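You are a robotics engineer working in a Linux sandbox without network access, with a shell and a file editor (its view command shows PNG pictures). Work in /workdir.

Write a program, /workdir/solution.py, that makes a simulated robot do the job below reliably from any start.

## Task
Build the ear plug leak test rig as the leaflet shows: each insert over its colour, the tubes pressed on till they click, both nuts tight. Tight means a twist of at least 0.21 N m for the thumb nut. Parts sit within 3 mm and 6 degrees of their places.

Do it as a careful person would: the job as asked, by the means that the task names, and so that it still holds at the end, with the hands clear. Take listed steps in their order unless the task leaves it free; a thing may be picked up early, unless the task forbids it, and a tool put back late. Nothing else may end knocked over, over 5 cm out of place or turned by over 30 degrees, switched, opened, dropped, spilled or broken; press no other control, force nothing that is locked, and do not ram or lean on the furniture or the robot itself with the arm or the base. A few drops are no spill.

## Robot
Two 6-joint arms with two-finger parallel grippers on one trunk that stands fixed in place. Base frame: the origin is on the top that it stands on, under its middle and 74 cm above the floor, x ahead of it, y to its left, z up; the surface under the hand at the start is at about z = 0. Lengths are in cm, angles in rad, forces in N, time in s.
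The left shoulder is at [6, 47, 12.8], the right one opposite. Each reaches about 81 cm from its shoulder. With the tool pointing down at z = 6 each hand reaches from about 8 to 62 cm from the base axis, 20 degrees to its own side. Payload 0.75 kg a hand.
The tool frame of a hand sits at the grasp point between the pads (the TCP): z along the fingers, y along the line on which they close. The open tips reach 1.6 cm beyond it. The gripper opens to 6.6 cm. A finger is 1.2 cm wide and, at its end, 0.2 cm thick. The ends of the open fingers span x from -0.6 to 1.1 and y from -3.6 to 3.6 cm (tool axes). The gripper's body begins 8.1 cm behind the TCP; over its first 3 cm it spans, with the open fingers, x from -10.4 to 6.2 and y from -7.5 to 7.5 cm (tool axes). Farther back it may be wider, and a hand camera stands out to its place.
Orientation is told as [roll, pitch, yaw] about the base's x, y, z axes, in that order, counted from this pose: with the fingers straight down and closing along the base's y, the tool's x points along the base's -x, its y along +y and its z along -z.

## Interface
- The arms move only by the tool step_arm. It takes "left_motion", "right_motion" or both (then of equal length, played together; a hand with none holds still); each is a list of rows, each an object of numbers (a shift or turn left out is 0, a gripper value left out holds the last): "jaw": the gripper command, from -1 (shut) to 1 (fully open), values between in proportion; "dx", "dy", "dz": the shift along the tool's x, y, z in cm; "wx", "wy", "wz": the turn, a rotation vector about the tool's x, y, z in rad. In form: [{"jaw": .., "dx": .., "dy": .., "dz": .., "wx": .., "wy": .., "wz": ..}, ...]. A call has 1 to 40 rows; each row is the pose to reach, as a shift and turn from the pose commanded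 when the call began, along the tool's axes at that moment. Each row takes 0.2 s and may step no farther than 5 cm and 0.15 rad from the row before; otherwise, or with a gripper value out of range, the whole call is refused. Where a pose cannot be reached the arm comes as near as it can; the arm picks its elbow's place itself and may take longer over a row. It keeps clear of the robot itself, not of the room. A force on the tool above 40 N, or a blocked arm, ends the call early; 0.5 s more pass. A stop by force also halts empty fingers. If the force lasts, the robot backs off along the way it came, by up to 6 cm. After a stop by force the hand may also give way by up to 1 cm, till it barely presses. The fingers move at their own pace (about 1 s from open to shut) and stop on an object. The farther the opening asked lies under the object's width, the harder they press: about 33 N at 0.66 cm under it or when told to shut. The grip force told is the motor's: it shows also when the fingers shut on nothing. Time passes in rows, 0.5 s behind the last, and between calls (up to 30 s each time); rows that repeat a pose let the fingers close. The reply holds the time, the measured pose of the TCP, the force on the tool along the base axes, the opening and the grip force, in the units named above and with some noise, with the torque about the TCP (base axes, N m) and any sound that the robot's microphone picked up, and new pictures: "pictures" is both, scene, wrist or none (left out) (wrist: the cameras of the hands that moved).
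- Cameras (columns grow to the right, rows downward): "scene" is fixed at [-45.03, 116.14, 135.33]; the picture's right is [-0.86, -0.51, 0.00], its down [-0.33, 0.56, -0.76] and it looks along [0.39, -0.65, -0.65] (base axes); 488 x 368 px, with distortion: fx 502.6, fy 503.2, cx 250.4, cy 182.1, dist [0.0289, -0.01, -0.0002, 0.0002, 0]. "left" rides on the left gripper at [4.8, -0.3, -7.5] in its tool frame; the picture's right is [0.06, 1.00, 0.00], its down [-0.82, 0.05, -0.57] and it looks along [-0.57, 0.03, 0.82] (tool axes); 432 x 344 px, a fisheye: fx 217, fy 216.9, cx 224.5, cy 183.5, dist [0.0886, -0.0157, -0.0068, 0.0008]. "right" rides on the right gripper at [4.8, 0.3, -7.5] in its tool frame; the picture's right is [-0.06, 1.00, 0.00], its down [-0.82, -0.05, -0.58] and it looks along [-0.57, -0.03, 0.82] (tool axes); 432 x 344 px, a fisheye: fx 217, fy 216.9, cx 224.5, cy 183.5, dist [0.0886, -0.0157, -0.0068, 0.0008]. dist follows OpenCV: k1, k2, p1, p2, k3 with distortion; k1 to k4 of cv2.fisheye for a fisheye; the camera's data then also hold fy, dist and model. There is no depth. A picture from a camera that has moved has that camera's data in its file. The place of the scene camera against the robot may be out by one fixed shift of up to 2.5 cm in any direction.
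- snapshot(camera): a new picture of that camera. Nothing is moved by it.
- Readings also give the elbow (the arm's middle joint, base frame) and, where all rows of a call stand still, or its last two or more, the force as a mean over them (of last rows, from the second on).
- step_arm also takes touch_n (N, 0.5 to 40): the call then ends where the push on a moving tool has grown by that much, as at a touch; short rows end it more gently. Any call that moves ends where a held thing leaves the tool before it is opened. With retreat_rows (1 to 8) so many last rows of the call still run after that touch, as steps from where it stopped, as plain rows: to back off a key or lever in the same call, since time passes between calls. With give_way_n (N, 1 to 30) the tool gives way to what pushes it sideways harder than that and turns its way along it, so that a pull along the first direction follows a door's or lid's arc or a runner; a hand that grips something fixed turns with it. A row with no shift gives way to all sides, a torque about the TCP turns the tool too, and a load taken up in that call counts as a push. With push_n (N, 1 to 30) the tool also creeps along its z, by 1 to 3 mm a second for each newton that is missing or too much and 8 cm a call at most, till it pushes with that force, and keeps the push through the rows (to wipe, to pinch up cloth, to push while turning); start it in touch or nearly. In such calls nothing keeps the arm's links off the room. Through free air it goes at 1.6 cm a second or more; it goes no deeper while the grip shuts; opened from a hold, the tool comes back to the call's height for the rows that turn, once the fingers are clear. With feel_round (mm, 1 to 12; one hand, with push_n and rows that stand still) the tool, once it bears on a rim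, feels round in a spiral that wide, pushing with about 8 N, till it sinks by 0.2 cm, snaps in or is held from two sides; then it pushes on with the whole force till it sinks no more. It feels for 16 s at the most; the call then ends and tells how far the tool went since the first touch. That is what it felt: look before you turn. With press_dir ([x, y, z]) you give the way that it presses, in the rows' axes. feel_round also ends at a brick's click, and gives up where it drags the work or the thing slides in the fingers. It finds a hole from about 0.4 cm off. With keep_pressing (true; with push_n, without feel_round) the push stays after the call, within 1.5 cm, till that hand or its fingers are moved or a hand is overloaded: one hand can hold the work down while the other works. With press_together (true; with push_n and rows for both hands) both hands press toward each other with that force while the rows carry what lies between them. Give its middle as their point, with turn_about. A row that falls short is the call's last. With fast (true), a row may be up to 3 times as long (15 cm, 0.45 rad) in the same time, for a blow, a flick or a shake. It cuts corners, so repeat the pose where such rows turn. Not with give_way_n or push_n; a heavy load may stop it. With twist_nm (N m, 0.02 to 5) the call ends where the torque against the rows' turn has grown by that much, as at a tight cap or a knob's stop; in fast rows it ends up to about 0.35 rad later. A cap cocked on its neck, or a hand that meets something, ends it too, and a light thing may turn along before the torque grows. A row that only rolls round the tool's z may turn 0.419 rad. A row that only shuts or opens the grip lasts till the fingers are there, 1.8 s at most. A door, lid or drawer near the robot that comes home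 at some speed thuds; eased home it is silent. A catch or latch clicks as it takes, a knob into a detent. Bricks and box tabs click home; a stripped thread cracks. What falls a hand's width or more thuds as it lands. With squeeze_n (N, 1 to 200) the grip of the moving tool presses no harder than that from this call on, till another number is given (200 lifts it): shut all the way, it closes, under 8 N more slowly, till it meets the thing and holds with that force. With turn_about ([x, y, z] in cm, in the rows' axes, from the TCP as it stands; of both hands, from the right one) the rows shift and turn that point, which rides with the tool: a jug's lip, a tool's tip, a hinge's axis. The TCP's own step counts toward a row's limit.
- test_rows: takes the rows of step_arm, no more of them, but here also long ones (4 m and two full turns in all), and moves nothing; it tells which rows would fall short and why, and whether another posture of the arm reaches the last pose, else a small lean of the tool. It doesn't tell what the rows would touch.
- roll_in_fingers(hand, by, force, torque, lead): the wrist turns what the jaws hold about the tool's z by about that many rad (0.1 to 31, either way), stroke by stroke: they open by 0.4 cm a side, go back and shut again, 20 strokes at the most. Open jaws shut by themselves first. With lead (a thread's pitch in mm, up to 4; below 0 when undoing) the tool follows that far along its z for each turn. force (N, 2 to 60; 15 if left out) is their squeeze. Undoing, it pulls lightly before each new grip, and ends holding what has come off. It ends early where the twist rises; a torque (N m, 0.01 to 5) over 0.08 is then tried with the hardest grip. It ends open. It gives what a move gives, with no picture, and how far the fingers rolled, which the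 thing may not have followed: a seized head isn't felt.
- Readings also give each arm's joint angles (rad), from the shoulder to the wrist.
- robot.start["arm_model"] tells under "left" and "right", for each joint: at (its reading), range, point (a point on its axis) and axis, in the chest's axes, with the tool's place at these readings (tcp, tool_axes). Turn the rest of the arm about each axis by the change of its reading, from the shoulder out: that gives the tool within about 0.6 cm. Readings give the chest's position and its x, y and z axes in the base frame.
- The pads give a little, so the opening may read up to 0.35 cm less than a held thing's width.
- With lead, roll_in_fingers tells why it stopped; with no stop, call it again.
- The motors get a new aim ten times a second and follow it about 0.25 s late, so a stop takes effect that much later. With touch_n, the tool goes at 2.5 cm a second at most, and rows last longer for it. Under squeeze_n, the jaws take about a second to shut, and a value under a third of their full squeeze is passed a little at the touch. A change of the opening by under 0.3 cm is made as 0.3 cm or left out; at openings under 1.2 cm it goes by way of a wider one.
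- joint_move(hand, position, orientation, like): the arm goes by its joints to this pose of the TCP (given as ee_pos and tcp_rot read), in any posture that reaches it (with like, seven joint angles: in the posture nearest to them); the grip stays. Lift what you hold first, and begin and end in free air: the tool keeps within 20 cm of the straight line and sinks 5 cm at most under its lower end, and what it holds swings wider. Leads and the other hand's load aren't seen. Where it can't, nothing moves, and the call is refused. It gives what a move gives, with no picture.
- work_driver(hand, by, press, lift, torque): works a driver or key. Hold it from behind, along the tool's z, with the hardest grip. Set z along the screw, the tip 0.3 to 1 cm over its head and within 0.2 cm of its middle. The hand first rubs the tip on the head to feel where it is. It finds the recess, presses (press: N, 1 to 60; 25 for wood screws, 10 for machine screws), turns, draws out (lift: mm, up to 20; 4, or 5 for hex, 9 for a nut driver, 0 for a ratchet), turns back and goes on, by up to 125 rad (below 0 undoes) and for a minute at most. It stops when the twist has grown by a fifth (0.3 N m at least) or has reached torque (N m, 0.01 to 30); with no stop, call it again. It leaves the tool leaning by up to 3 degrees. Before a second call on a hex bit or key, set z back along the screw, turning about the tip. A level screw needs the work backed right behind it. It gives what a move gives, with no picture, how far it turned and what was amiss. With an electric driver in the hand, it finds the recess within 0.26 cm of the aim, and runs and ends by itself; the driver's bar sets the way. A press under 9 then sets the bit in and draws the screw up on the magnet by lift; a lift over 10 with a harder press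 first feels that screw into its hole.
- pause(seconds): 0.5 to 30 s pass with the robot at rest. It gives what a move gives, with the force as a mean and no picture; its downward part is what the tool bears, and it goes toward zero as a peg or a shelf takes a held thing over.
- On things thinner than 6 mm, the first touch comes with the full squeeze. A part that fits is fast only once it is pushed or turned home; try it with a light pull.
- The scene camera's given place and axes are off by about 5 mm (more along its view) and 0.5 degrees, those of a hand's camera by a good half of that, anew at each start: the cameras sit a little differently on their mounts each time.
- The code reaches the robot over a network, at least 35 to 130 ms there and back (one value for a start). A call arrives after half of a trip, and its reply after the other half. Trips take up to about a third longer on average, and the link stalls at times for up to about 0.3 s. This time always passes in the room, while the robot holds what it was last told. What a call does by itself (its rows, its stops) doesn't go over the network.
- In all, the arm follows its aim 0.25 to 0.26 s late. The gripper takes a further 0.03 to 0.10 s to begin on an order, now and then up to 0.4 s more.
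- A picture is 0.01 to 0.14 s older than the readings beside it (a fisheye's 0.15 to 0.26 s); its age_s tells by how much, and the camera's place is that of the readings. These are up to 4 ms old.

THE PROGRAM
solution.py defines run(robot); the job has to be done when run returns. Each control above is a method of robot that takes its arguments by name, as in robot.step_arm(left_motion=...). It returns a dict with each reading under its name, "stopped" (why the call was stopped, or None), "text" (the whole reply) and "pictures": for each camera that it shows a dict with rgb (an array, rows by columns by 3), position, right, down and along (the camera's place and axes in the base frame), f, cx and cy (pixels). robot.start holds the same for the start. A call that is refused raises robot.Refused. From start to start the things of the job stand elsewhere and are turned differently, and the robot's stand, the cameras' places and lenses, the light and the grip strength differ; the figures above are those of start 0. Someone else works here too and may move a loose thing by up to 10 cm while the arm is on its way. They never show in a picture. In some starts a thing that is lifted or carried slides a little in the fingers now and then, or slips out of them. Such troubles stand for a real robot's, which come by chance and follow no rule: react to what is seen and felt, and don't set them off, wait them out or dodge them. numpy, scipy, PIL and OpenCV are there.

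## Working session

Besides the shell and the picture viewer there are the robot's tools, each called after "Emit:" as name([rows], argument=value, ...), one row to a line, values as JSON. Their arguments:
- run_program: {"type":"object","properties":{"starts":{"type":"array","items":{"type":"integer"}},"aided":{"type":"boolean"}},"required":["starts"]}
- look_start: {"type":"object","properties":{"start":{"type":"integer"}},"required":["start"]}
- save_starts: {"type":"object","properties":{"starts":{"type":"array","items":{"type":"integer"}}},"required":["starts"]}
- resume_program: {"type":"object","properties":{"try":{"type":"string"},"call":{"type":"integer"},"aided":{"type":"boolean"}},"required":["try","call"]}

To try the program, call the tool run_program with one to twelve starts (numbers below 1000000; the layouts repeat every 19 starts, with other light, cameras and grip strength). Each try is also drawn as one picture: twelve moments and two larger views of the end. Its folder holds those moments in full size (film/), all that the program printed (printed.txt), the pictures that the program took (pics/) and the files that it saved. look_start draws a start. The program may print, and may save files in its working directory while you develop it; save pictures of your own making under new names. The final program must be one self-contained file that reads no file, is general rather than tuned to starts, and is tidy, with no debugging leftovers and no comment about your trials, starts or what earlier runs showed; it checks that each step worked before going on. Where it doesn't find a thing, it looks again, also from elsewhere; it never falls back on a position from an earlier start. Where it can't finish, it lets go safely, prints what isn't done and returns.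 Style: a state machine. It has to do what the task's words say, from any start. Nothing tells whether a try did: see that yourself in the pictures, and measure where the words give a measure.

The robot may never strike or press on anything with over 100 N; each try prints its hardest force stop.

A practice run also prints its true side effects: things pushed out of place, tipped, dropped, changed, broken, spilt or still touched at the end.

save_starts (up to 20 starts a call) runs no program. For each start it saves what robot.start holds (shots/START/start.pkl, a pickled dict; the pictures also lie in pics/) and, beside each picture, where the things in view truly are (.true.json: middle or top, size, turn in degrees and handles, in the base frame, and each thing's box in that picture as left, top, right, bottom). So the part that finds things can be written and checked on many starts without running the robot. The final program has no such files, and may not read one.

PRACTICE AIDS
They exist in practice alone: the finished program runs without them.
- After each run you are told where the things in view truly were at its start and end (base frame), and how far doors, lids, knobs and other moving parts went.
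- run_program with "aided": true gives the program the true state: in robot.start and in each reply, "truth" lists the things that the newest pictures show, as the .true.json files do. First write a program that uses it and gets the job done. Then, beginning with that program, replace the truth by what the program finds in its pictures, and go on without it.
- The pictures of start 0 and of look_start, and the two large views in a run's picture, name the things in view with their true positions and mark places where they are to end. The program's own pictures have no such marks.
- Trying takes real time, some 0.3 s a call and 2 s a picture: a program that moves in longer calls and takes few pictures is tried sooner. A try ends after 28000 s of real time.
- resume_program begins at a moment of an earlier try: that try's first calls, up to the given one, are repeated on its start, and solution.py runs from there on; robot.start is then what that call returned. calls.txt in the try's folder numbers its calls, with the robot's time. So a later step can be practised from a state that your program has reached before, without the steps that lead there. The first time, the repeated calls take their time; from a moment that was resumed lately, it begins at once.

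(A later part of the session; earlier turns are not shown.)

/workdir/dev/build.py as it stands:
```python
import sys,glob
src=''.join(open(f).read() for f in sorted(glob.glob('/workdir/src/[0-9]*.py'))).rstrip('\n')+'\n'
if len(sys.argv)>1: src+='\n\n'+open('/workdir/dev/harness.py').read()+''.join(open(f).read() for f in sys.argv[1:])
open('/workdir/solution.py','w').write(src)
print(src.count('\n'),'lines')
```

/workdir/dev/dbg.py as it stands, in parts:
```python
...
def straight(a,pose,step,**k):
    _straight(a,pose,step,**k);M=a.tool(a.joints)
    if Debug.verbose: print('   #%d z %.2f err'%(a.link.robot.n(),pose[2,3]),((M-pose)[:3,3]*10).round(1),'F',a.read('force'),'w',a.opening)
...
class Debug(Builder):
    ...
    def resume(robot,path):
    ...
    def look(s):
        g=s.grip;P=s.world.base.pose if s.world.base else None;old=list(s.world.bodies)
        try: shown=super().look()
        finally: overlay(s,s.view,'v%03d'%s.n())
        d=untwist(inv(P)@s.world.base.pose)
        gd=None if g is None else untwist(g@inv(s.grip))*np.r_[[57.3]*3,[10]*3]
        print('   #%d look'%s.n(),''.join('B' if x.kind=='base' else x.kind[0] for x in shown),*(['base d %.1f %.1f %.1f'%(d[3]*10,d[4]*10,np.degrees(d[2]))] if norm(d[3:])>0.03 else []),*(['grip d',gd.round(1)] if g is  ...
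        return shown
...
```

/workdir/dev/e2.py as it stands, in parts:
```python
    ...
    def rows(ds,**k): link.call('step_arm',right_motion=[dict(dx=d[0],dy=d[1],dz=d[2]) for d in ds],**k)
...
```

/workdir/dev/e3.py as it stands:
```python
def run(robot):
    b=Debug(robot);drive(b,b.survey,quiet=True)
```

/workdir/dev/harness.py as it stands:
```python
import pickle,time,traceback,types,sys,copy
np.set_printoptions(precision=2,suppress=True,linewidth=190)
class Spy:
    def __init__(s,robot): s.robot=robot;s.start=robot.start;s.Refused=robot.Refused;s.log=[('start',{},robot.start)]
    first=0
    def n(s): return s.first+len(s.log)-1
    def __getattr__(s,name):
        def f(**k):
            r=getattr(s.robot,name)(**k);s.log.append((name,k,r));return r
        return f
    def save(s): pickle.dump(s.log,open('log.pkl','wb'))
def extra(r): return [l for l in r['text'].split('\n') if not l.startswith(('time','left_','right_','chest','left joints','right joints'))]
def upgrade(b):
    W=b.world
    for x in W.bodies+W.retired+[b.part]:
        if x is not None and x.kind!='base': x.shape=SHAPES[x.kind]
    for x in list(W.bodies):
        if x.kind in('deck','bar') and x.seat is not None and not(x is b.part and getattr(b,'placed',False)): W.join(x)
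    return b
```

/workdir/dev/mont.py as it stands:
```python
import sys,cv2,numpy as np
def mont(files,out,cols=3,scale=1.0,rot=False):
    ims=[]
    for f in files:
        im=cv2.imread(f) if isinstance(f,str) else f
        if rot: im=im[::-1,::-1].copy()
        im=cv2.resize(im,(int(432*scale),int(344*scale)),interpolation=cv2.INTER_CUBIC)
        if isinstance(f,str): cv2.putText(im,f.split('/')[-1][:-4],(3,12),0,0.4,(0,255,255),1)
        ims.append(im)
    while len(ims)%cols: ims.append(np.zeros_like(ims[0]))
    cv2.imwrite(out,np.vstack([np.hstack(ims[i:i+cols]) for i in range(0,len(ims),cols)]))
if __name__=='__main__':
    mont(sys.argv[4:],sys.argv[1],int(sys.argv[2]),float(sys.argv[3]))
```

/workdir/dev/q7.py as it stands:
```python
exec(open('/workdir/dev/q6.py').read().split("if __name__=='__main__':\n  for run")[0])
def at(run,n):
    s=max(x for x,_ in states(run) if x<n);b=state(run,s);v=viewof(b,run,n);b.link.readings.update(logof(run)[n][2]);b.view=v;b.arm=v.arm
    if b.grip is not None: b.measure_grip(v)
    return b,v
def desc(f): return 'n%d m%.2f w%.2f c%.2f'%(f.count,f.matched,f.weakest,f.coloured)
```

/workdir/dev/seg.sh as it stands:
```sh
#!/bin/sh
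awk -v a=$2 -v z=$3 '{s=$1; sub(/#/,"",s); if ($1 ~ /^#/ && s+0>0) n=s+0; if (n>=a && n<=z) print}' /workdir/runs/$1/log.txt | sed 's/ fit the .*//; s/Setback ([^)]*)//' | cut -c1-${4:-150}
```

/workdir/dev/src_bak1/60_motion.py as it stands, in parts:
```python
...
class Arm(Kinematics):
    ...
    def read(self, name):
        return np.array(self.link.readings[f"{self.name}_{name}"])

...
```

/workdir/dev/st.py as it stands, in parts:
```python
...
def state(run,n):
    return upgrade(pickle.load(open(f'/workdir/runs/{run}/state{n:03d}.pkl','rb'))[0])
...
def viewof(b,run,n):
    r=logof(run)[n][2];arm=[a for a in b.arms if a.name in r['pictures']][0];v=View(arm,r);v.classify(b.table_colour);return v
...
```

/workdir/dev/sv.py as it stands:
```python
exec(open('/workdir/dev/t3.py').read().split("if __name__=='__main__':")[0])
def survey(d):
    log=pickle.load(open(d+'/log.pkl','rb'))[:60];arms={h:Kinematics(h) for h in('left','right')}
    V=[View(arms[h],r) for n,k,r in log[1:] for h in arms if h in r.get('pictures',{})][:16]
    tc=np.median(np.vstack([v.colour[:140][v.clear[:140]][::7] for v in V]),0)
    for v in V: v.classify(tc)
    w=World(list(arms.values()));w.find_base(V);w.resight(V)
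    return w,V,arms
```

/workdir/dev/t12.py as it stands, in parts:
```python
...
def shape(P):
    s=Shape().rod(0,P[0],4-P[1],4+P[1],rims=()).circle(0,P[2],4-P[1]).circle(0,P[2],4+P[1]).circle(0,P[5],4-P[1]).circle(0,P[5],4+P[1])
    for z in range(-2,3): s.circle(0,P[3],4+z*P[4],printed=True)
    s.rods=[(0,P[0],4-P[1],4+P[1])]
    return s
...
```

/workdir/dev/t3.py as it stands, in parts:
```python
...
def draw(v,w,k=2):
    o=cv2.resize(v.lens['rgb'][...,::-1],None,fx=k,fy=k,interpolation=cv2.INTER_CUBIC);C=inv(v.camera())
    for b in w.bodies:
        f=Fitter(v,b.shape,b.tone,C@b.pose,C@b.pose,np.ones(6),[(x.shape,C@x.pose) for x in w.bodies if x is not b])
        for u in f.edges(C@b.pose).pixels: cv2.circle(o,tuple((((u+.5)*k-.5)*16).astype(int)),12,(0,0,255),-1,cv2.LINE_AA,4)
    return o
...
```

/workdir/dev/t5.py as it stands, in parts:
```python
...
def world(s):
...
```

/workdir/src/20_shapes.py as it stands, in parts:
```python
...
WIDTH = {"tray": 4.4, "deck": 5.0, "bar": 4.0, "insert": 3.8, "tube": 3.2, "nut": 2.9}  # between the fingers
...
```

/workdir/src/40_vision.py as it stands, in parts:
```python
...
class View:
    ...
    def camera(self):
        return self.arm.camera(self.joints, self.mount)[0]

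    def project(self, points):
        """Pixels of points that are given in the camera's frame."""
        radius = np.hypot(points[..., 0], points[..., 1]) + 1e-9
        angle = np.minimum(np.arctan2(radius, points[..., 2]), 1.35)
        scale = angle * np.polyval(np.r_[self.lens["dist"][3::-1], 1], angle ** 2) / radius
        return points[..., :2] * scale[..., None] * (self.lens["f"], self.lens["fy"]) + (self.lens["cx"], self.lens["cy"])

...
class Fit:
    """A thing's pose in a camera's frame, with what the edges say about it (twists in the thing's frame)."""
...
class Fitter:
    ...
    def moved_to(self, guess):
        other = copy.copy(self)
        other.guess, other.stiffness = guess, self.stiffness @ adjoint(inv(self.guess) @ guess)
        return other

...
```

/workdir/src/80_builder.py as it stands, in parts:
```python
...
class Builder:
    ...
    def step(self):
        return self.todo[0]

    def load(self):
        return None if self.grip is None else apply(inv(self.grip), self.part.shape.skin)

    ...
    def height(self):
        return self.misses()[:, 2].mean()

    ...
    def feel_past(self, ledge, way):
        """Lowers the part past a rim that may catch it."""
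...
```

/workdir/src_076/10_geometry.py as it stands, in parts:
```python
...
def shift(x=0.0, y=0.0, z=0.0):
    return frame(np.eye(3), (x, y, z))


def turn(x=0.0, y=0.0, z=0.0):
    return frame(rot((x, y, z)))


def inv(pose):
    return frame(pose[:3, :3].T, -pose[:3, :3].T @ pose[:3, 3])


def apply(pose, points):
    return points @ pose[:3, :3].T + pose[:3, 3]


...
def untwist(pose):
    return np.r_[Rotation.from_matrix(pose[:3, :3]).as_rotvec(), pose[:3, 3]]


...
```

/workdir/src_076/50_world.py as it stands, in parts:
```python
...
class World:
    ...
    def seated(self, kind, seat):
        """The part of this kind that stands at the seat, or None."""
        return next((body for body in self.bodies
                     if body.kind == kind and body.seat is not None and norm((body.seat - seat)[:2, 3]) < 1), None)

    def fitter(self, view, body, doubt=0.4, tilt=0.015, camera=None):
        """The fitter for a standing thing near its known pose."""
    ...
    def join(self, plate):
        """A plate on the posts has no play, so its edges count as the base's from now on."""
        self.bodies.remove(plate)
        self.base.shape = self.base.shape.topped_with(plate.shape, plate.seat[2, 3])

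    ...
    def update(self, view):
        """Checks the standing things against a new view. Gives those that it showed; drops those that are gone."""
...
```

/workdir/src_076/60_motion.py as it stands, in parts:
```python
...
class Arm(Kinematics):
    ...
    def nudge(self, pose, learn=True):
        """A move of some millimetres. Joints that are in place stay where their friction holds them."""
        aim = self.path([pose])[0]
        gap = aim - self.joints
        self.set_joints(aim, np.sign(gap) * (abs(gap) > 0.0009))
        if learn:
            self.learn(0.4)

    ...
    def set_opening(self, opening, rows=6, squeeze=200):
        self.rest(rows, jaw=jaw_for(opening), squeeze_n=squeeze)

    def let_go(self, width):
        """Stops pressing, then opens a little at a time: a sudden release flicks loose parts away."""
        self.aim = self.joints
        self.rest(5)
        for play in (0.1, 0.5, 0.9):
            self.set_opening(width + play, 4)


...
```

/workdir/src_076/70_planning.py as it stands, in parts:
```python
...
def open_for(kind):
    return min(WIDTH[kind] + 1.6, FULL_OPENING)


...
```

View /workdir/runs/078_start151/film.png

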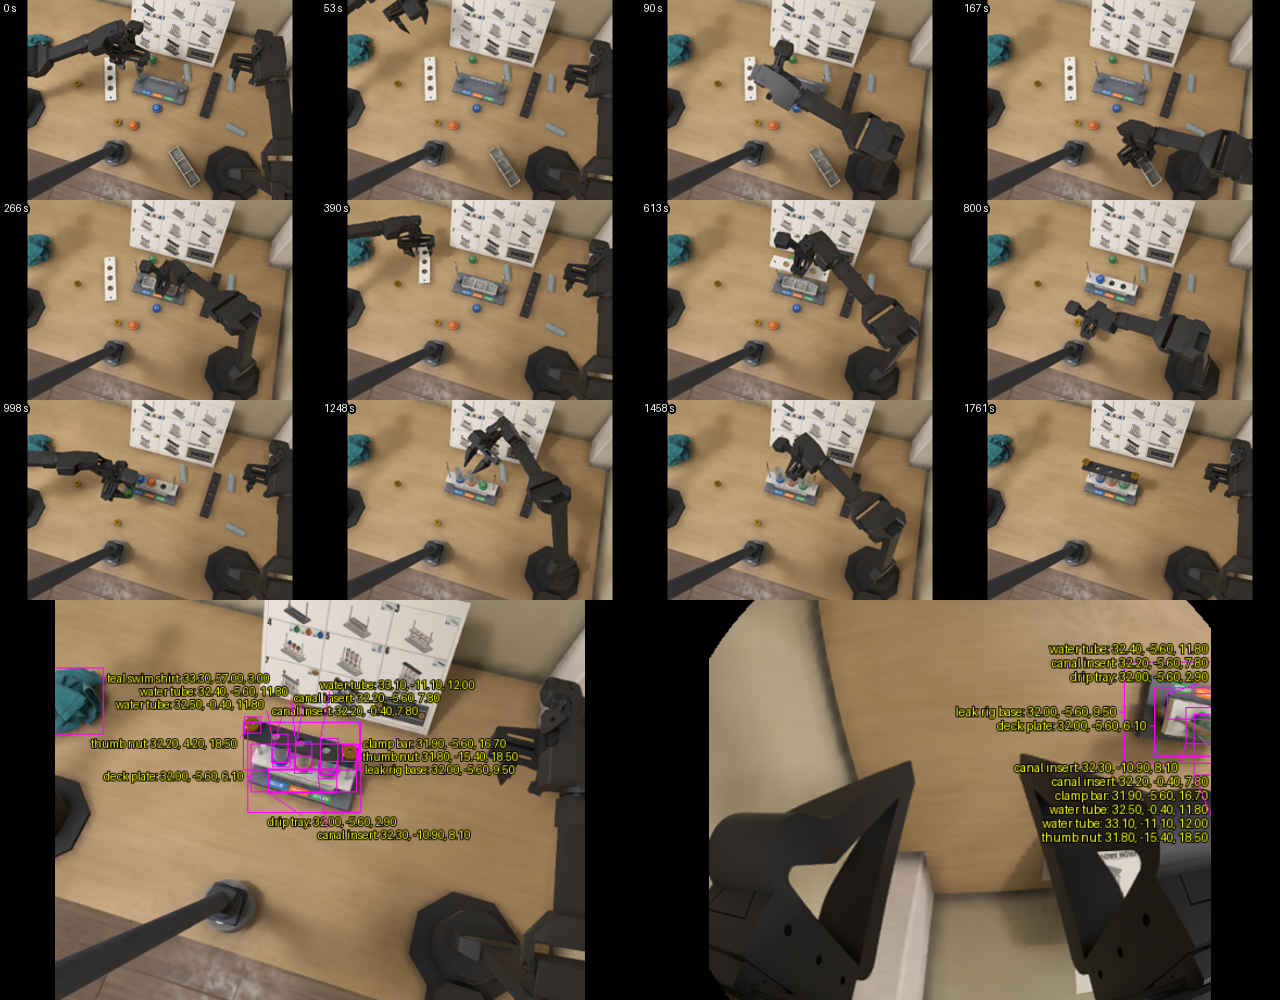

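```bash
cd /workdir && R=runs/078_start151; python dev/mont.py dev/m.png 2 1.0 $R/v613.jpg $R/v644.jpg $R/v654.jpg $R/v668.jpg
```

```text
(no output)
```

View /workdir/dev/m.png

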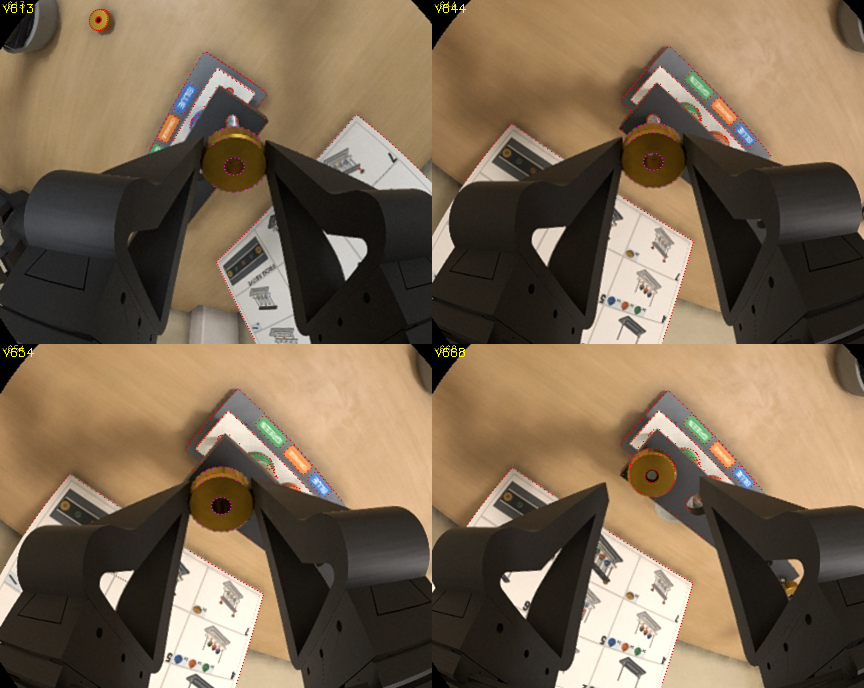

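```bash
cd /workdir && python - <<'E'
import pickle,numpy as np,cv2
L=pickle.load(open('/workdir/runs/078_start151/log.pkl','rb'))
T=[]
for n in range(599,len(L)):
    r=L[n][2]
    if r.get('pictures'):
        for k,p in r['pictures'].items():
            if n in (603,611,634,642): continue
            im=p['rgb'][...,::-1][20:230,120:330];im=cv2.resize((255*(im/255.)**0.7).astype(np.uint8),None,fx=2,fy=2,interpolation=cv2.INTER_CUBIC);cv2.putText(im,str(n),(4,20),0,0.7,(0,255,255),2);T.append(im)
while len(T)%4: T.append(T[0]*0)
cv2.imwrite('dev/m.png',np.vstack([np.hstack(T[i:i+4]) for i in range(0,len(T),4)]))
E
```

```text
(no output)
```

View /workdir/dev/m.png

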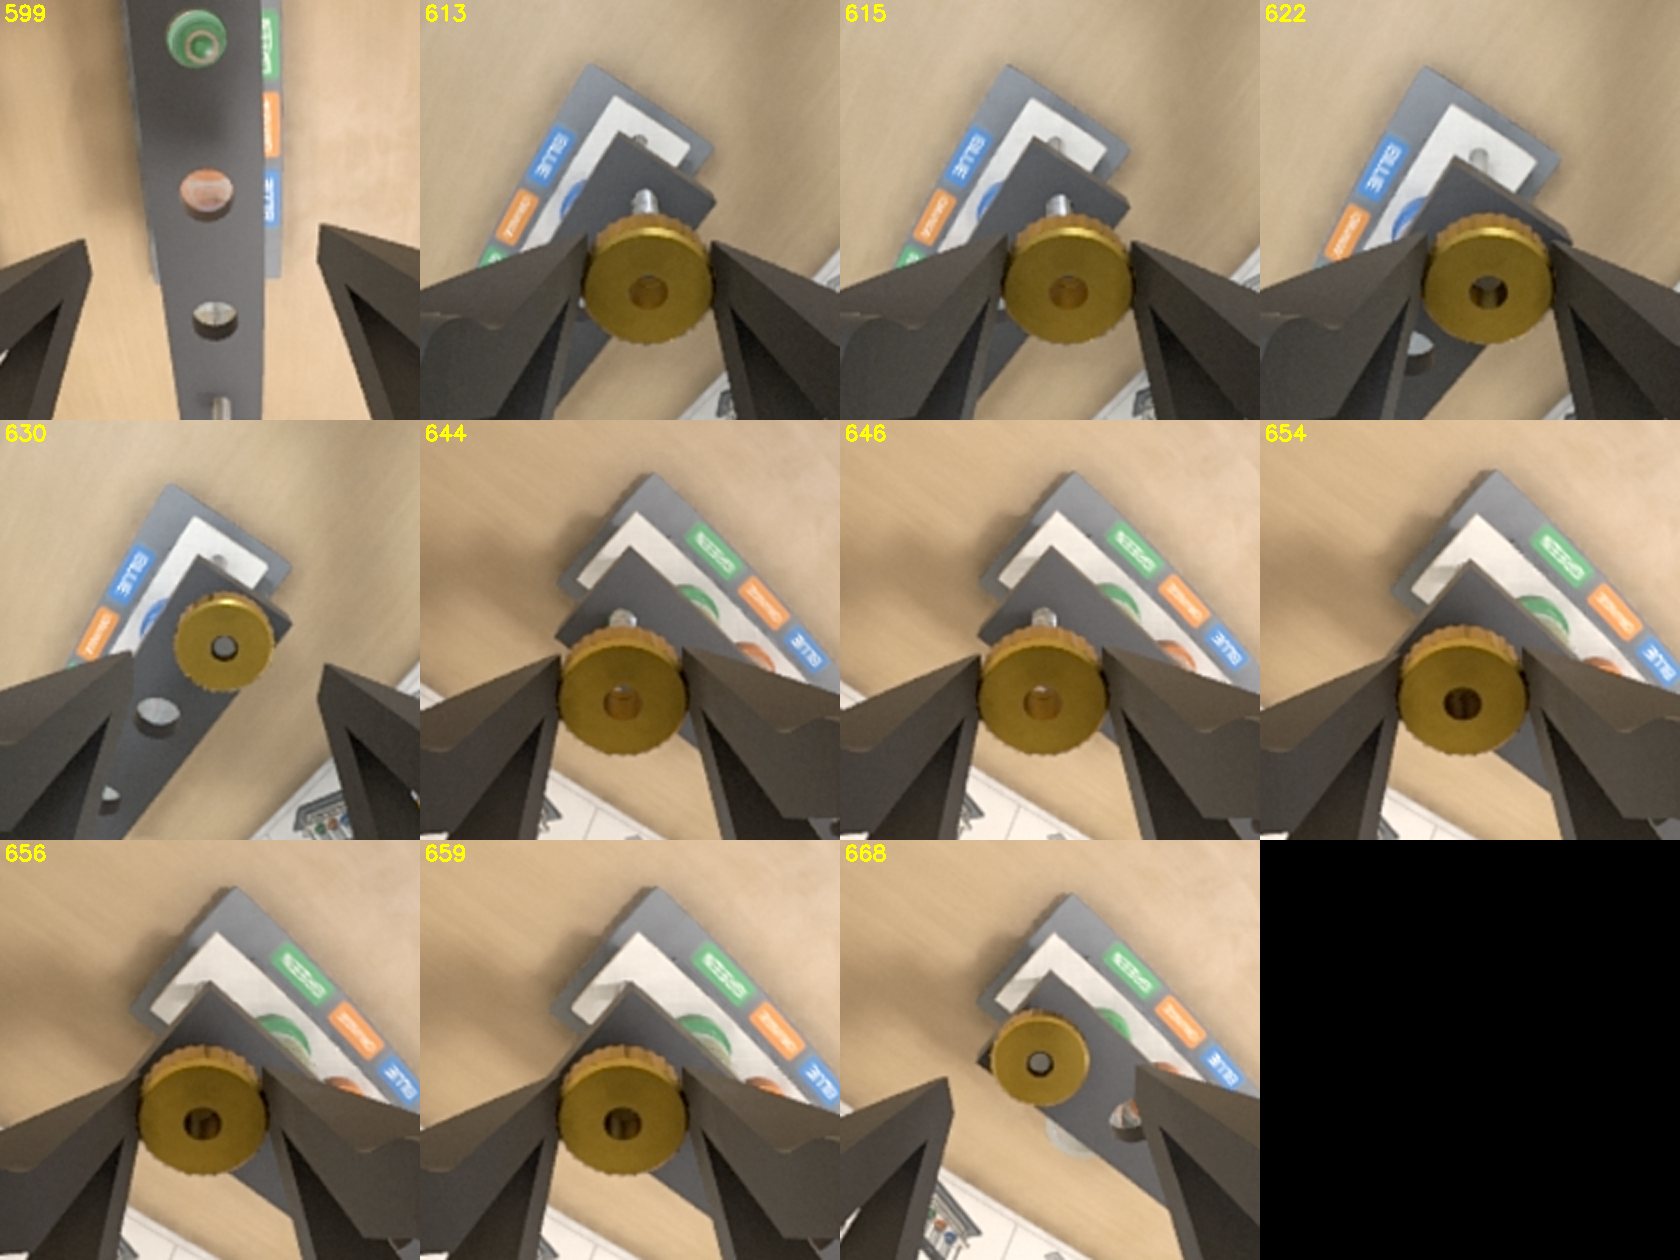

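```bash
cd /workdir && cat > dev/x16.py <<'E'
def run(robot):
    L=pickle.load(open('/workdir/runs/078_start151/log.pkl','rb'))
    def show(n):
        T=robot.snapshot(camera='scene')['truth']
        print(n,' | '.join('%s %s'%(t['name'].split()[-1][:4],np.round(t.get('centre',t.get('middle')),2).tolist()) for t in T if any(k in t['name'] for k in('base','bar','tube','nut'))))
    show(646)
    for n in range(647,667):
        nm,k,r=L[n];k={a:b for a,b in k.items() if a!='pictures'};q=getattr(robot,nm)(**k)
        if n>651: print('   ',np.round(q['right_ee_pos'],2),np.round(r['right_ee_pos'],2),np.round(q['right_force']));show(n)
E
python dev/build.py dev/dbg.py dev/x16.py; grep -n "def truth" -A4 dev/sv.py
```

```text
2307 lines
```

Emit:
resume_program(try="078_start151", call=646, aided=true)

```text
start 151: the program ran to its end; ended at 1751 s after 36 calls; force stops 0; side effects: none; picture: runs/079_start151/film.png
truly, at the start (base frame, cm): leak rig base middle [33.0, -9.0, 9.5], turned -90.0 degrees; drip tray middle [3.2, -28.1, 1.3], turned 49.0 degrees; deck plate middle [31.4, 14.6, 0.5], turned 23.0 degrees; canal insert middle [23.1, -10.4, 2.2], turned 69.0 degrees; canal insert middle [13.0, -3.2, 2.2], turned -12.0 degrees; canal insert middle [46.0, -1.4, 2.2], turned -176.0 degrees; clamp bar middle [36.9, -31.8, 0.6], turned -3.0 degrees; water tube middle [23.7, -45.0, 1.5], turned 167.0 degrees; water tube middle [44.5, -39.2, 1.5], turned -85.0 degrees; water tube middle [43.8, -18.8, 1.5], turned -71.0 degrees; thumb nut middle [24.4, 27.6, 0.8], turned 160.0 degrees; thumb nut middle [12.4, 3.6, 0.8], turned 143.0 degrees; leak rig leaflet middle [60.4, -9.0, 13.3], turned -90.0 degrees
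truly, at the end (base frame, cm): leak rig base middle [32.0, -5.6, 9.5], turned -91.0 degrees; drip tray middle [32.0, -5.6, 2.9], turned 89.0 degrees; deck plate middle [32.0, -5.6, 6.1], turned 89.0 degrees; canal insert middle [32.0, -0.4, 7.8], turned 0.0 degrees; canal insert middle [31.9, -5.5, 7.8], turned 29.0 degrees; canal insert middle [31.9, -10.7, 7.8], turned 139.0 degrees; clamp bar middle [32.0, -5.6, 16.4], turned 89.0 degrees; water tube middle [32.0, -0.4, 11.8], turned -154.0 degrees; water tube middle [31.9, -5.5, 11.8], turned 57.0 degrees; water tube middle [31.9, -10.7, 11.8], turned -59.0 degrees; thumb nut middle [32.1, 4.2, 18.5], turned 140.0 degrees; thumb nut middle [31.8, -15.4, 18.5], turned 128.0 degrees; teal swim shirt middle [33.3, 57.0, 3.0], its own corners (two of the hem, then the upper outer ends) [[25.6, 59.1, 0.2], [32.2, 54.1, 0.5], [32.1, 48.4, 0.1], [27.8, 65.9, 0.1]], the middle of its top edge [43.2, 54.5, 0.9], 18% lying open; leak rig leaflet middle [60.4, -9.0, 13.3], turned -90.0 degrees
, -10.7, 11.8] | nut [32.2, 4.2, 18.5] | nut [31.8, -15.4, 19.1]
    [ 31.6  -15.45  20.63] [ 31.61 -15.41  20.67] [-2. -6. -5.]
657 base [32.0, -5.6, 9.5] | bar [32.0, -5.6, 16.4] | tube [32.1, -0.4, 11.8] | tube [32.0, -5.5, 11.8] | tube [31.9, -10.7, 11.8] | nut [32.2, 4.2, 18.5] | nut [31.7, -15.4, 19.3]
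    [ 31.61 -15.45  20.56] [ 31.61 -15.45  20.54] [6. 4. 6.]
658 base [32.0, -5.6, 9.5] | bar [32.0, -5.6, 16.4] | tube [32.1, -0.4, 11.8] | tube [32.0, -5.5, 11.8] | tube [31.9, -10.7, 11.8] | nut [32.2, 4.2, 18.5] | nut [31.7, -15.4, 19.2]
    [ 31.61 -15.49  20.43] [ 31.61 -15.46  20.43] [3. 2. 0.]
659 base [32.0, -5.6, 9.5] | bar [32.0, -5.6, 16.4] | tube [32.1, -0.4, 11.8] | tube [32.0, -5.5, 11.8] | tube [31.9, -10.7, 11.8] | nut [32.1, 4.2, 18.5] | nut [31.8, -15.4, 19.1]
    [ 31.6  -15.47  20.72] [ 31.6  -15.47  20.73] [-4. -4. -4.]
660 base [32.0, -5.6, 9.5] | bar [32.0, -5.6, 16.4] | tube [32.1, -0.4, 11.8] | tube [32.0, -5.5, 11.8] | tube [31.9, -10.7, 11.8] | nut [32.1, 4.2, 18.5] | nut [31.7, -15.4, 19.4]
    [ 31.59 -15.46  20.27] [ 31.57 -15.47  20.21] [5. 2. 3.]
661 base [32.0, -5.6, 9.5] | bar [32.0, -5.6, 16.4] | tube [32.0, -0.4, 11.8] | tube [31.9, -5.5, 11.8] | tube [31.9, -10.7, 11.8] | nut [32.1, 4.2, 18.5] | nut [31.7, -15.4, 18.9]
    [ 31.61 -15.47  20.27] [ 31.58 -15.49  20.22] [ 0. -0. -5.]
662 base [32.0, -5.6, 9.5] | bar [32.0, -5.6, 16.4] | tube [32.0, -0.4, 11.8] | tube [31.9, -5.5, 11.8] | tube [31.9, -10.7, 11.8] | nut [32.1, 4.2, 18.5] | nut [31.8, -15.4, 18.9]
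    [ 31.56 -15.53  20.3 ] [ 31.53 -15.56  20.27] [ 0. -0. -1.]
663 base [32.0, -5.6, 9.5] | bar [32.0, -5.6, 16.4] | tube [32.0, -0.4, 11.8] | tube [31.9, -5.5, 11.8] | tube [31.9, -10.7, 11.8] | nut [32.1, 4.2, 18.5] | nut [31.8, -15.4, 18.5]
    [ 31.56 -15.53  20.32] [ 31.53 -15.55  20.3 ] [0. 0. 0.]
664 base [32.0, -5.6, 9.5] | bar [32.0, -5.6, 16.4] | tube [32.0, -0.4, 11.8] | tube [31.9, -5.5, 11.8] | tube [31.9, -10.7, 11.8] | nut [32.1, 4.2, 18.5] | nut [31.8, -15.4, 18.5]
    [ 31.56 -15.52  20.34] [ 31.53 -15.54  20.32] [0. 1. 0.]
665 base [32.0, -5.6, 9.5] | bar [32.0, -5.6, 16.4] | tube [32.0, -0.4, 11.8] | tube [31.9, -5.5, 11.8] | tube [31.9, -10.7, 11.8] | nut [32.1, 4.2, 18.5] | nut [31.8, -15.4, 18.5]
    [ 31.36 -15.46  23.92] [ 31.34 -15.48  23.88] [-4. -5. -3.]
666 base [32.0, -5.6, 9.5] | bar [32.0, -5.6, 16.4] | tube [32.0, -0.4, 11.8] | tube [31.9, -5.5, 11.8] | tube [31.9, -10.7, 11.8] | nut [32.1, 4.2, 18.5] | nut [31.8, -15.4, 18.5]
```

```bash
cd /workdir
cat > dev/q25.py <<'E'
exec(open('/workdir/dev/q7.py').read())
run='078_start146';T=[]
for n in (274,277,280,283):
    b=state(run,271);v=viewof(b,run,n);b.view=v;b.arm=v.arm;b.world.update(v)
    p=b.world.seated('insert',b.step.seat);b.part=p
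    f=b.world.fitter(v,p,0.1).run();o=b.world.fitter(v,p,0.7,0.07).run();o2=b.world.fitter(v,p,0.7,0.3).run(True)
    print(n,*[desc(x)+' '+str((untwist(inv(p.pose)@v.camera()@x.pose)*[57,57,0,10,10,10]).round(0)) for x in (f,o,o2)],sep='\n  ')
    c=v.project(apply(inv(v.camera()),p.centre)).astype(int);im=draw(v,[(p.shape,f.pose)],k=4);im=np.pad(im,((200,200),(200,200),(0,0)));T.append(im[c[1]*4:c[1]*4+400,c[0]*4:c[0]*4+400])
cv2.imwrite('dev/m.png',np.hstack(T))
E
python dev/build.py dev/dbg.py dev/e3.py; python dev/q25.py
```

```text
2300 lines
274
  n129 m0.33 w0.31 c0.98 [-1. -1.  0. -0.  0.  0.]
  n144 m0.41 w0.33 c0.97 [-2.  0. -0. -2.  0.  3.]
  n144 m0.42 w0.33 c0.97 [-1.  1. -0. -3.  1.  3.]
277
  n129 m0.41 w0.36 c0.96 [-0. -0.  0. -1.  1. -1.]
  n137 m0.39 w0.37 c0.98 [ 1.  7. -0. -5.  2.  5.]
  n137 m0.43 w0.43 c0.98 [ 1.  8. -0. -5.  2.  5.]
280
  n128 m0.37 w0.31 c0.98 [-0.  0.  0. -0.  0. -0.]
  n141 m0.36 w0.32 c0.97 [-1.  3.  0. -2. -0.  1.]
  n137 m0.36 w0.32 c0.96 [-2.  6.  0. -3. -1. -0.]
283
  n72 m0.61 w0.57 c0.96 [-0. -0. -0. -1.  1. -1.]
  n92 m0.68 w0.59 c0.92 [-15.  -2.  -0.  -1.  -4.   6.]
  n75 m0.71 w0.70 c0.93 [-21.  -2.   0.  -1.  -6.   8.]
```

View /workdir/dev/m.png

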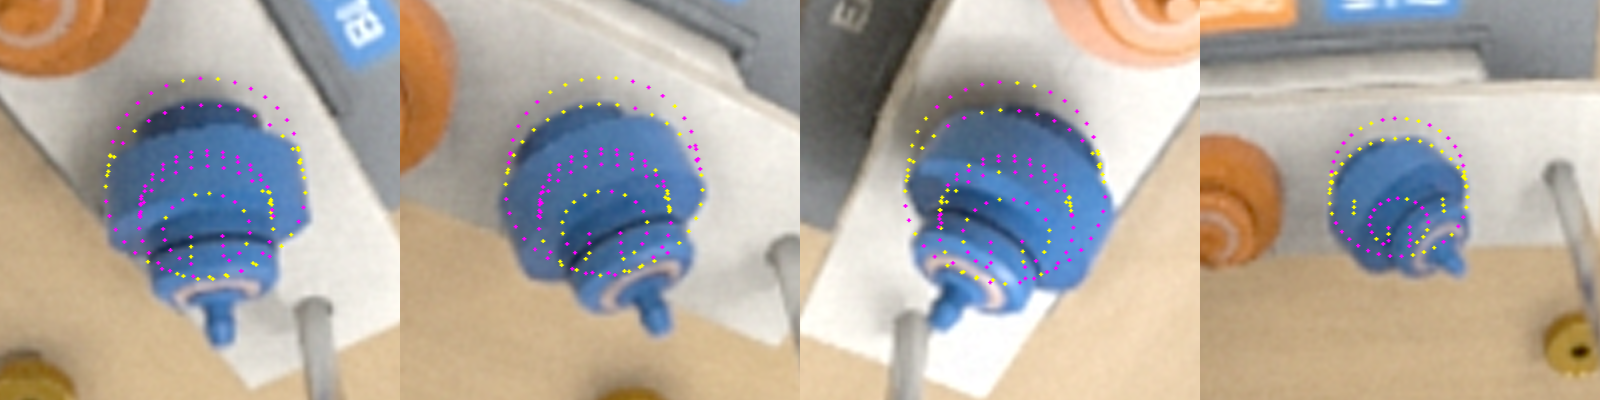

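```bash
cd /workdir && cat > dev/q25.py <<'E'
exec(open('/workdir/dev/q7.py').read())
run='078_start146';T=[]
LE=[turn(z=a)@shift(z=1.6)@turn(y=0.4)@shift(z=-1.0) for a in np.arange(8)*np.pi/4]
for n in (274,277,280,283):
    b=state(run,271);v=viewof(b,run,n);b.view=v;b.arm=v.arm;b.world.update(v)
    p=b.world.seated('insert',b.step.seat);b.part=p;t=time.time()
    F=b.world.fitter(v,p,0.3,0.12)
    f=max((F.moved_to(F.guess@l).run() for l in LE),key=Fit.merit);P=v.camera()@f.pose
    print(n,desc(f),P[:3,2].round(2),(apply(P,(0,0,1.0))-apply(p.pose,(0,0,1.0))).round(2),time.time()-t)
    c=v.project(apply(inv(v.camera()),p.centre)).astype(int);im=draw(v,[(p.shape,f.pose)],k=4);im=np.pad(im,((200,200),(200,200),(0,0)));T.append(im[c[1]*4:c[1]*4+400,c[0]*4:c[0]*4+400])
cv2.imwrite('dev/m.png',np.hstack(T))
E
python dev/q25.py;  bash dev/seg.sh 078_start145 108 150 190 | head -40; bash dev/seg.sh 078_start145 544 620 150 | grep -v -E " (plan|advance|look_ahead|approach|grasp|carry|release)$" | head -50
```

```text
274 n155 m0.85 w0.76 c0.92 [0.25 0.55 0.8 ] [-0.16 -0.32  0.78] 1.1165716648101807
277 n152 m0.85 w0.82 c0.87 [0.24 0.55 0.8 ] [-0.13 -0.39  0.87] 0.8069972991943359
280 n147 m0.89 w0.88 c0.86 [0.24 0.54 0.81] [-0.2  -0.37  0.92] 0.7559514045715332
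283 n88 m0.85 w0.85 c0.85 [0.24 0.55 0.8 ] [ 0.09 -0.45  0.53] 0.7801892757415771
   #108 look ln miss [[-0.47, 0.27, 16.06], [-0.48, 0.27, 16.13]] Fz -3.8
#108 t329/407 seat
SETBACK : DROP over rig at [ 0.  0. 20.]
#111 t336/412 recover
   #118 look lin
#118 t346/421 plan
#118 t346/421 check
   #119 step_arm stopped in row 21 (left hand): the force on the tool passed its limit at 40 N (the readings are from after the stop); the commanded pose is now the measured one stops so far
SETBACK : the arm has stopped (stopped in row 21 (left hand): the force on the tool passed its limit at 40 N (the readings are from after the stop); the commanded pose is now the measured on
#119 t353/428 recover
   #120 joint_move  stops so far: 1, the hardest at 40 N
   #121 step_arm  stops so far: 1, the hardest at 40 N
   #122 step_arm  stops so far: 1, the hardest at 40 N
   #122 look li
#122 t357/434 plan
#122 t357/434 check
   #123 step_arm  stops so far: 1, the hardest at 40 N
   #124 step_arm  stops so far: 1, the hardest at 40 N
   #125 step_arm  stops so far: 1, the hardest at 40 N
   #125 look Btn
#125 t365/444 advance
#125 t365/444 plan
#125 t365/444 choose
    right [ 20.17 -22.01   2.33] cost 1.0 2.8 tilt -25 h 5.5 3.5 
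#125 t365/447 approach
   #126 step_arm  stops so far: 1, the hardest at 40 N
   #127 step_arm  stops so far: 1, the hardest at 40 N
   #128 step_arm  stops so far: 1, the hardest at 40 N
   #129 step_arm  stops so far: 1, the hardest at 40 N
   #130 step_arm  stops so far: 1, the hardest at 40 N
   #130 look Btiin
#130 t388/464 grasp
   #131 step_arm  stops so far: 1, the hardest at 40 N
   #132 step_arm  stops so far: 1, the hardest at 40 N
   #133 step_arm  stops so far: 1, the hardest at 40 N
   #134 step_arm  stops so far: 1, the hardest at 40 N
   #135 step_arm  stops so far: 1, the hardest at 40 N
   #136 step_arm  stops so far: 1, the hardest at 40 N
   #137 step_arm  stops so far: 1, the hardest at 40 N
   #138 step_arm  stops so far: 1, the hardest at 40 N
   #544 step_arm  stops so far: 1, the hardest at 40 N
SETBACK : DROP over rig at [-10.  -0.  21.]
#544 t1440/1687 recover
   #545 joint_move  stops so far: 1, the hardest at 40 N
   #546 step_arm  stops so far: 1, the hardest at 40 N
   #547 step_arm  stops so far: 1, the hardest at 40 N
   #548 step_arm  stops so far: 1, the hardest at 40 N
   #549 step_arm  stops so far: 1, the hardest at 40 N
   #550 step_arm  stops so far: 1, the hardest at 40 N
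   #551 step_arm  stops so far: 1, the hardest at 40 N
   #551 look Bl
#551 t1451/1696 check
   #552 step_arm  stops so far: 1, the hardest at 40 N
   #553 step_arm  stops so far: 1, the hardest at 40 N
   #554 step_arm  stops so far: 1, the hardest at 40 N
   #554 look Bl
   #555 step_arm  stops so far: 1, the hardest at 40 N
   #556 step_arm  stops so far: 1, the hardest at 40 N
   #557 step_arm  stops so far: 1, the hardest at 40 N
   #557 look Bl
   #558 step_arm  stops so far: 1, the hardest at 40 N
   #559 step_arm  stops so far: 1, the hardest at 40 N
   #560 step_arm  stops so far: 1, the hardest at 40 N
   #560 look Bln base d -0.4 -0.2 0.1
   #561 step_arm  stops so far: 1, the hardest at 40 N
   #562 step_arm  stops so far: 1, the hardest at 40 N
   #563 step_arm  stops so far: 1, the hardest at 40 N
   #563 look Bln base d -0.3 0.2 0.1
SETBACK : the part is not in its place
#563 t1485/1728 recover
   #564 step_arm  stops so far: 1, the hardest at 40 N
   #565 step_arm  stops so far: 1, the hardest at 40 N
   #565 look Blnn
#565 t1489/1733 choose
    left [20.61 31.18  0.71] cost 1.2 2.0 tilt 17 h 5.5 3.75 
   #566 step_arm  stops so far: 1, the hardest at 40 N
   #567 step_arm  stops so far: 1, the hardest at 40 N
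   #568 step_arm  stops so far: 1, the hardest at 40 N
   #568 look Bn
   #569 step_arm  stops so far: 1, the hardest at 40 N
   #570 step_arm  stops so far: 1, the hardest at 40 N
   #571 step_arm  stops so far: 1, the hardest at 40 N
   #572 step_arm  stops so far: 1, the hardest at 40 N
   #573 step_arm  stops so far: 1, the hardest at 40 N
   #574 step_arm  stops so far: 1, the hardest at 40 N
   #575 step_arm stopped in row 10 (left hand): the held thing left the tool; the commanded pose is now the measured one stops so far: 1, the hardest 
SETBACK : the arm has stopped (stopped in row 10 (left hand): the held thing left the tool; the commanded pose is now the measured one)
#575 t1517/1758 recover
   #576 joint_move  stops so far: 1, the hardest at 40 N
   #577 step_arm  stops so far: 1, the hardest at 40 N
```

```bash
cd /workdir && R=runs/078_start145; python dev/mont.py dev/m.png 3 0.9 $R/v108.jpg $R/v118.jpg $R/v122.jpg; sed -i "s/if not l.startswith(('time',/if not l.startswith(('stops so far','time',/" dev/harness.py
```

```text
(no output)
```

View /workdir/dev/m.png

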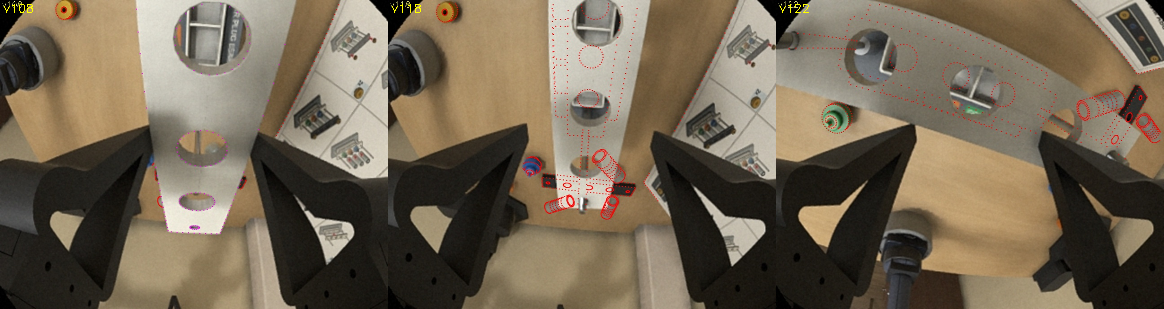

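```bash
cd /workdir && python - <<'E'
import re,glob
H=[];rows=[]
for f in sorted(glob.glob('runs/07[12678]_start*/log.txt')):
    t=open(f).read()
    for m in re.finditer(r'#(\d+) t\d+/\d+ seat fit the nut[^\n]*\n((?:[^#\n][^\n]*\n|SETBACK[^\n]*\n)*)',t):
        hs=[float(x) for x in re.findall(r'miss \[\[[^,]*, [^,]*, ([-\d.]+)\]\]',m.group(2))]
        if not hs or hs[0]>3: continue
        k=next((i for i,h in enumerate(hs) if h<1.03),None)
        if k is None: rows.append((f[5:17],m.group(1),hs,'never'));continue
        H.append(hs[k])
        if len(hs)>k+1 or 'SETB' in m.group(2): rows.append((f[5:17],m.group(1),hs[k:],'SETB' in m.group(2)))
import numpy as np
print(len(H),np.percentile(H,[0,10,25,50,75,90,100]))
for r in rows: print(*r)
E
```

```text
107 [0.44 0.62 0.69 0.76 0.84 0.9  1.02]
071_start103 647 [0.79, 0.27] False
071_start96/ 518 [0.76, 0.62, 0.64, 0.64] True
071_start96/ 654 [0.8, 0.71] False
071_start97/ 589 [0.72, 0.47, 0.71] False
071_start98/ 473 [0.87, 0.54] False
071_start99/ 638 [0.97, 0.64, 0.62, 0.67] True
071_start99/ 709 [0.9, 0.9, 0.66, 1.05] True
071_start99/ 869 [1.09, 1.09, 1.03, 1.05, 1.07, 1.07] never
071_start99/ 917 [1.02, 1.07, 0.99, 1.03] True
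072_start110 590 [1.34, 1.1, 1.12, 1.16, 1.16, 1.22, 1.19, 1.18, 1.16, 1.18, 1.19, 1.2, 1.16, 1.19, 1.17, 1.22] never
072_start110 735 [1.15, 1.18, 1.16, 1.15, 1.18, 1.2, 1.15, 1.17, 1.21, 1.15, 1.2, 1.16, 1.18, 1.19, 1.26, 1.26] never
072_start114 619 [0.7, 0.75, 1.2, 1.2] True
072_start114 687 [1.16, 1.24, 1.16, 1.23, 1.18, 1.22, 1.24, 1.19, 1.19, 1.22, 1.17, 1.2, 1.17, 1.2, 1.17, 1.15] never
072_start117 551 [0.64, 0.36] False
076_start123 605 [0.79, 0.56] False
076_start132 552 [0.81, 0.31] False
077_start126 524 [0.87, 0.5] False
077_start134 722 [0.87, 0.65, 0.63, 0.68] True
077_start135 561 [0.79, 0.62] False
077_start141 578 [0.73, 0.68] False
078_start151 646 [0.85, 0.55, 0.49] False
```

```bash
cd /workdir && cat > dev/x17.py <<'E'
def run(robot):
    b,st=Debug.resume(robot,'/workdir/runs/078_start151/state646.pkl');b.world.base.shape.pitch=0;arm=b.arm;rng=np.random.default_rng(1)
    def tr():
        T=robot.snapshot(camera='scene')['truth'];g=lambda k:[t['centre'] for t in T if k in t['name']]
        return min(g('nut'),key=lambda c:c[1])[2],[c[0] for c in g('tube')]
    out=sys.stdout;sys.stdout=open('log.txt','w')
    for k in range(22):
        try:
            b.feel_past(1.25,b.peck);h0=b.height()
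            a=rng.uniform(0,6.3);off=rng.uniform(0.08,0.2)*np.r_[np.cos(a),np.sin(a)]
            goal=b.goal();arm.straight(shift(*off,0.5)@goal,0.2,learn=False);h1=b.height();z1=tr()[0]
            arm.let_go(WIDTH['nut']);z2,tb=tr()
            print('%.2f %.2f'%(h0,h1),z1,'->',z2,tb,file=out)
            arm.set_opening(open_for('nut'),3);dz=z2-18.5
            arm.straight(shift(z=dz+0.1)@goal,0.3);arm.nudge(shift(z=dz)@goal);arm.set_opening(0,8)
            arm.straight(shift(z=2.2)@goal,0.3);b.look()
        except Setback as e: print(e,file=out);break
    sys.stdout=out
E
python dev/build.py dev/dbg.py dev/x17.py
```

```text
2316 lines
```

Emit:
resume_program(try="078_start151", call=646, aided=true)

```text
start 151: the program ran to its end; ended at 1900 s after 130 calls; force stops 0; side effects: none; picture: runs/080_start151/film.png
truly, at the start (base frame, cm): leak rig base middle [33.0, -9.0, 9.5], turned -90.0 degrees; drip tray middle [3.2, -28.1, 1.3], turned 49.0 degrees; deck plate middle [31.4, 14.6, 0.5], turned 23.0 degrees; canal insert middle [23.1, -10.4, 2.2], turned 69.0 degrees; canal insert middle [13.0, -3.2, 2.2], turned -12.0 degrees; canal insert middle [46.0, -1.4, 2.2], turned -176.0 degrees; clamp bar middle [36.9, -31.8, 0.6], turned -3.0 degrees; water tube middle [23.7, -45.0, 1.5], turned 167.0 degrees; water tube middle [44.5, -39.2, 1.5], turned -85.0 degrees; water tube middle [43.8, -18.8, 1.5], turned -71.0 degrees; thumb nut middle [24.4, 27.6, 0.8], turned 160.0 degrees; thumb nut middle [12.4, 3.6, 0.8], turned 143.0 degrees; leak rig leaflet middle [60.4, -9.0, 13.3], turned -90.0 degrees
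truly, at the end (base frame, cm): leak rig base middle [33.1, -4.9, 9.5], turned -85.0 degrees; drip tray middle [33.1, -4.9, 2.9], turned 95.0 degrees; deck plate middle [33.1, -4.8, 6.1], turned 95.0 degrees; canal insert middle [32.7, 0.4, 7.8], turned 6.0 degrees; canal insert middle [33.1, -4.8, 7.8], turned 39.0 degrees; canal insert middle [33.6, -10.0, 7.8], turned 147.0 degrees; clamp bar middle [33.1, -4.8, 16.4], turned 96.0 degrees; water tube middle [32.7, 0.4, 11.8], turned -148.0 degrees; water tube middle [33.1, -4.8, 11.8], turned 66.0 degrees; water tube middle [33.6, -10.0, 11.8], turned -51.0 degrees; thumb nut middle [32.2, 4.9, 18.5], turned 146.0 degrees; thumb nut middle [34.0, -14.6, 18.5], turned 83.0 degrees; teal swim shirt middle [33.3, 57.0, 3.0], its own corners (two of the hem, then the upper outer ends) [[25.6, 59.1, 0.2], [32.2, 54.1, 0.5], [32.1, 48.4, 0.1], [27.8, 65.9, 0.1]], the middle of its top edge [43.2, 54.5, 0.9], 18% lying open; leak rig leaflet middle [60.4, -9.0, 13.3], turned -90.0 degrees
0.90 0.68 18.5 -> 18.5 [32.0, 31.9, 31.8]
0.74 0.73 18.5 -> 18.5 [32.0, 31.9, 31.8]
0.74 0.71 18.5 -> 18.5 [32.0, 31.9, 31.8]
0.96 0.81 18.6 -> 18.5 [32.2, 32.2, 32.2]
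0.92 0.77 18.5 -> 18.5 [32.1, 32.2, 32.1]
0.79 0.77 18.5 -> 18.5 [32.1, 32.2, 32.2]
the arm has stopped (stopped in row 6 (right hand): the held thing left the tool; the commanded pose is now the measured one)
```

```bash
cd /workdir && cat > dev/x17.py <<'E'
def run(robot):
    b,st=Debug.resume(robot,'/workdir/runs/078_start151/state646.pkl');b.world.base.shape.pitch=0;arm=b.arm;rng=np.random.default_rng(2)
    def tr():
        T=robot.snapshot(camera='right')['truth'];g=lambda k:[t['centre'] for t in T if k in t['name']]
        return [c[2] for c in g('nut') if c[1]<-8]
    out=sys.stdout;sys.stdout=open('log.txt','w')
    for k in range(20):
        try:
            b.feel_past(1.25,b.peck);h0=b.height()
            a=rng.uniform(0,6.3);off=rng.uniform(0.0,0.12)*np.r_[np.cos(a),np.sin(a)]
            goal=b.goal();arm.straight(shift(*off,0.45)@goal,0.2,learn=False);h1=b.height();z1=tr()
            arm.let_go(WIDTH['nut']);arm.set_opening(open_for('nut'),3);z2=tr()
            print('%.2f %.2f'%(h0,h1),z1,'->',z2,file=out)
            dz=z2[0]-18.5 if z2 else 0
            arm.straight(shift(z=dz+0.1)@goal,0.3)
            for _ in range(2): arm.nudge(shift(z=dz)@goal)
            arm.set_opening(0,8)
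            arm.straight(shift(z=2.2)@goal,0.15);b.look()
        except Setback as e: print(e,file=out);break
    sys.stdout=out
E
python dev/build.py dev/dbg.py dev/x17.py
```

```text
2318 lines
```

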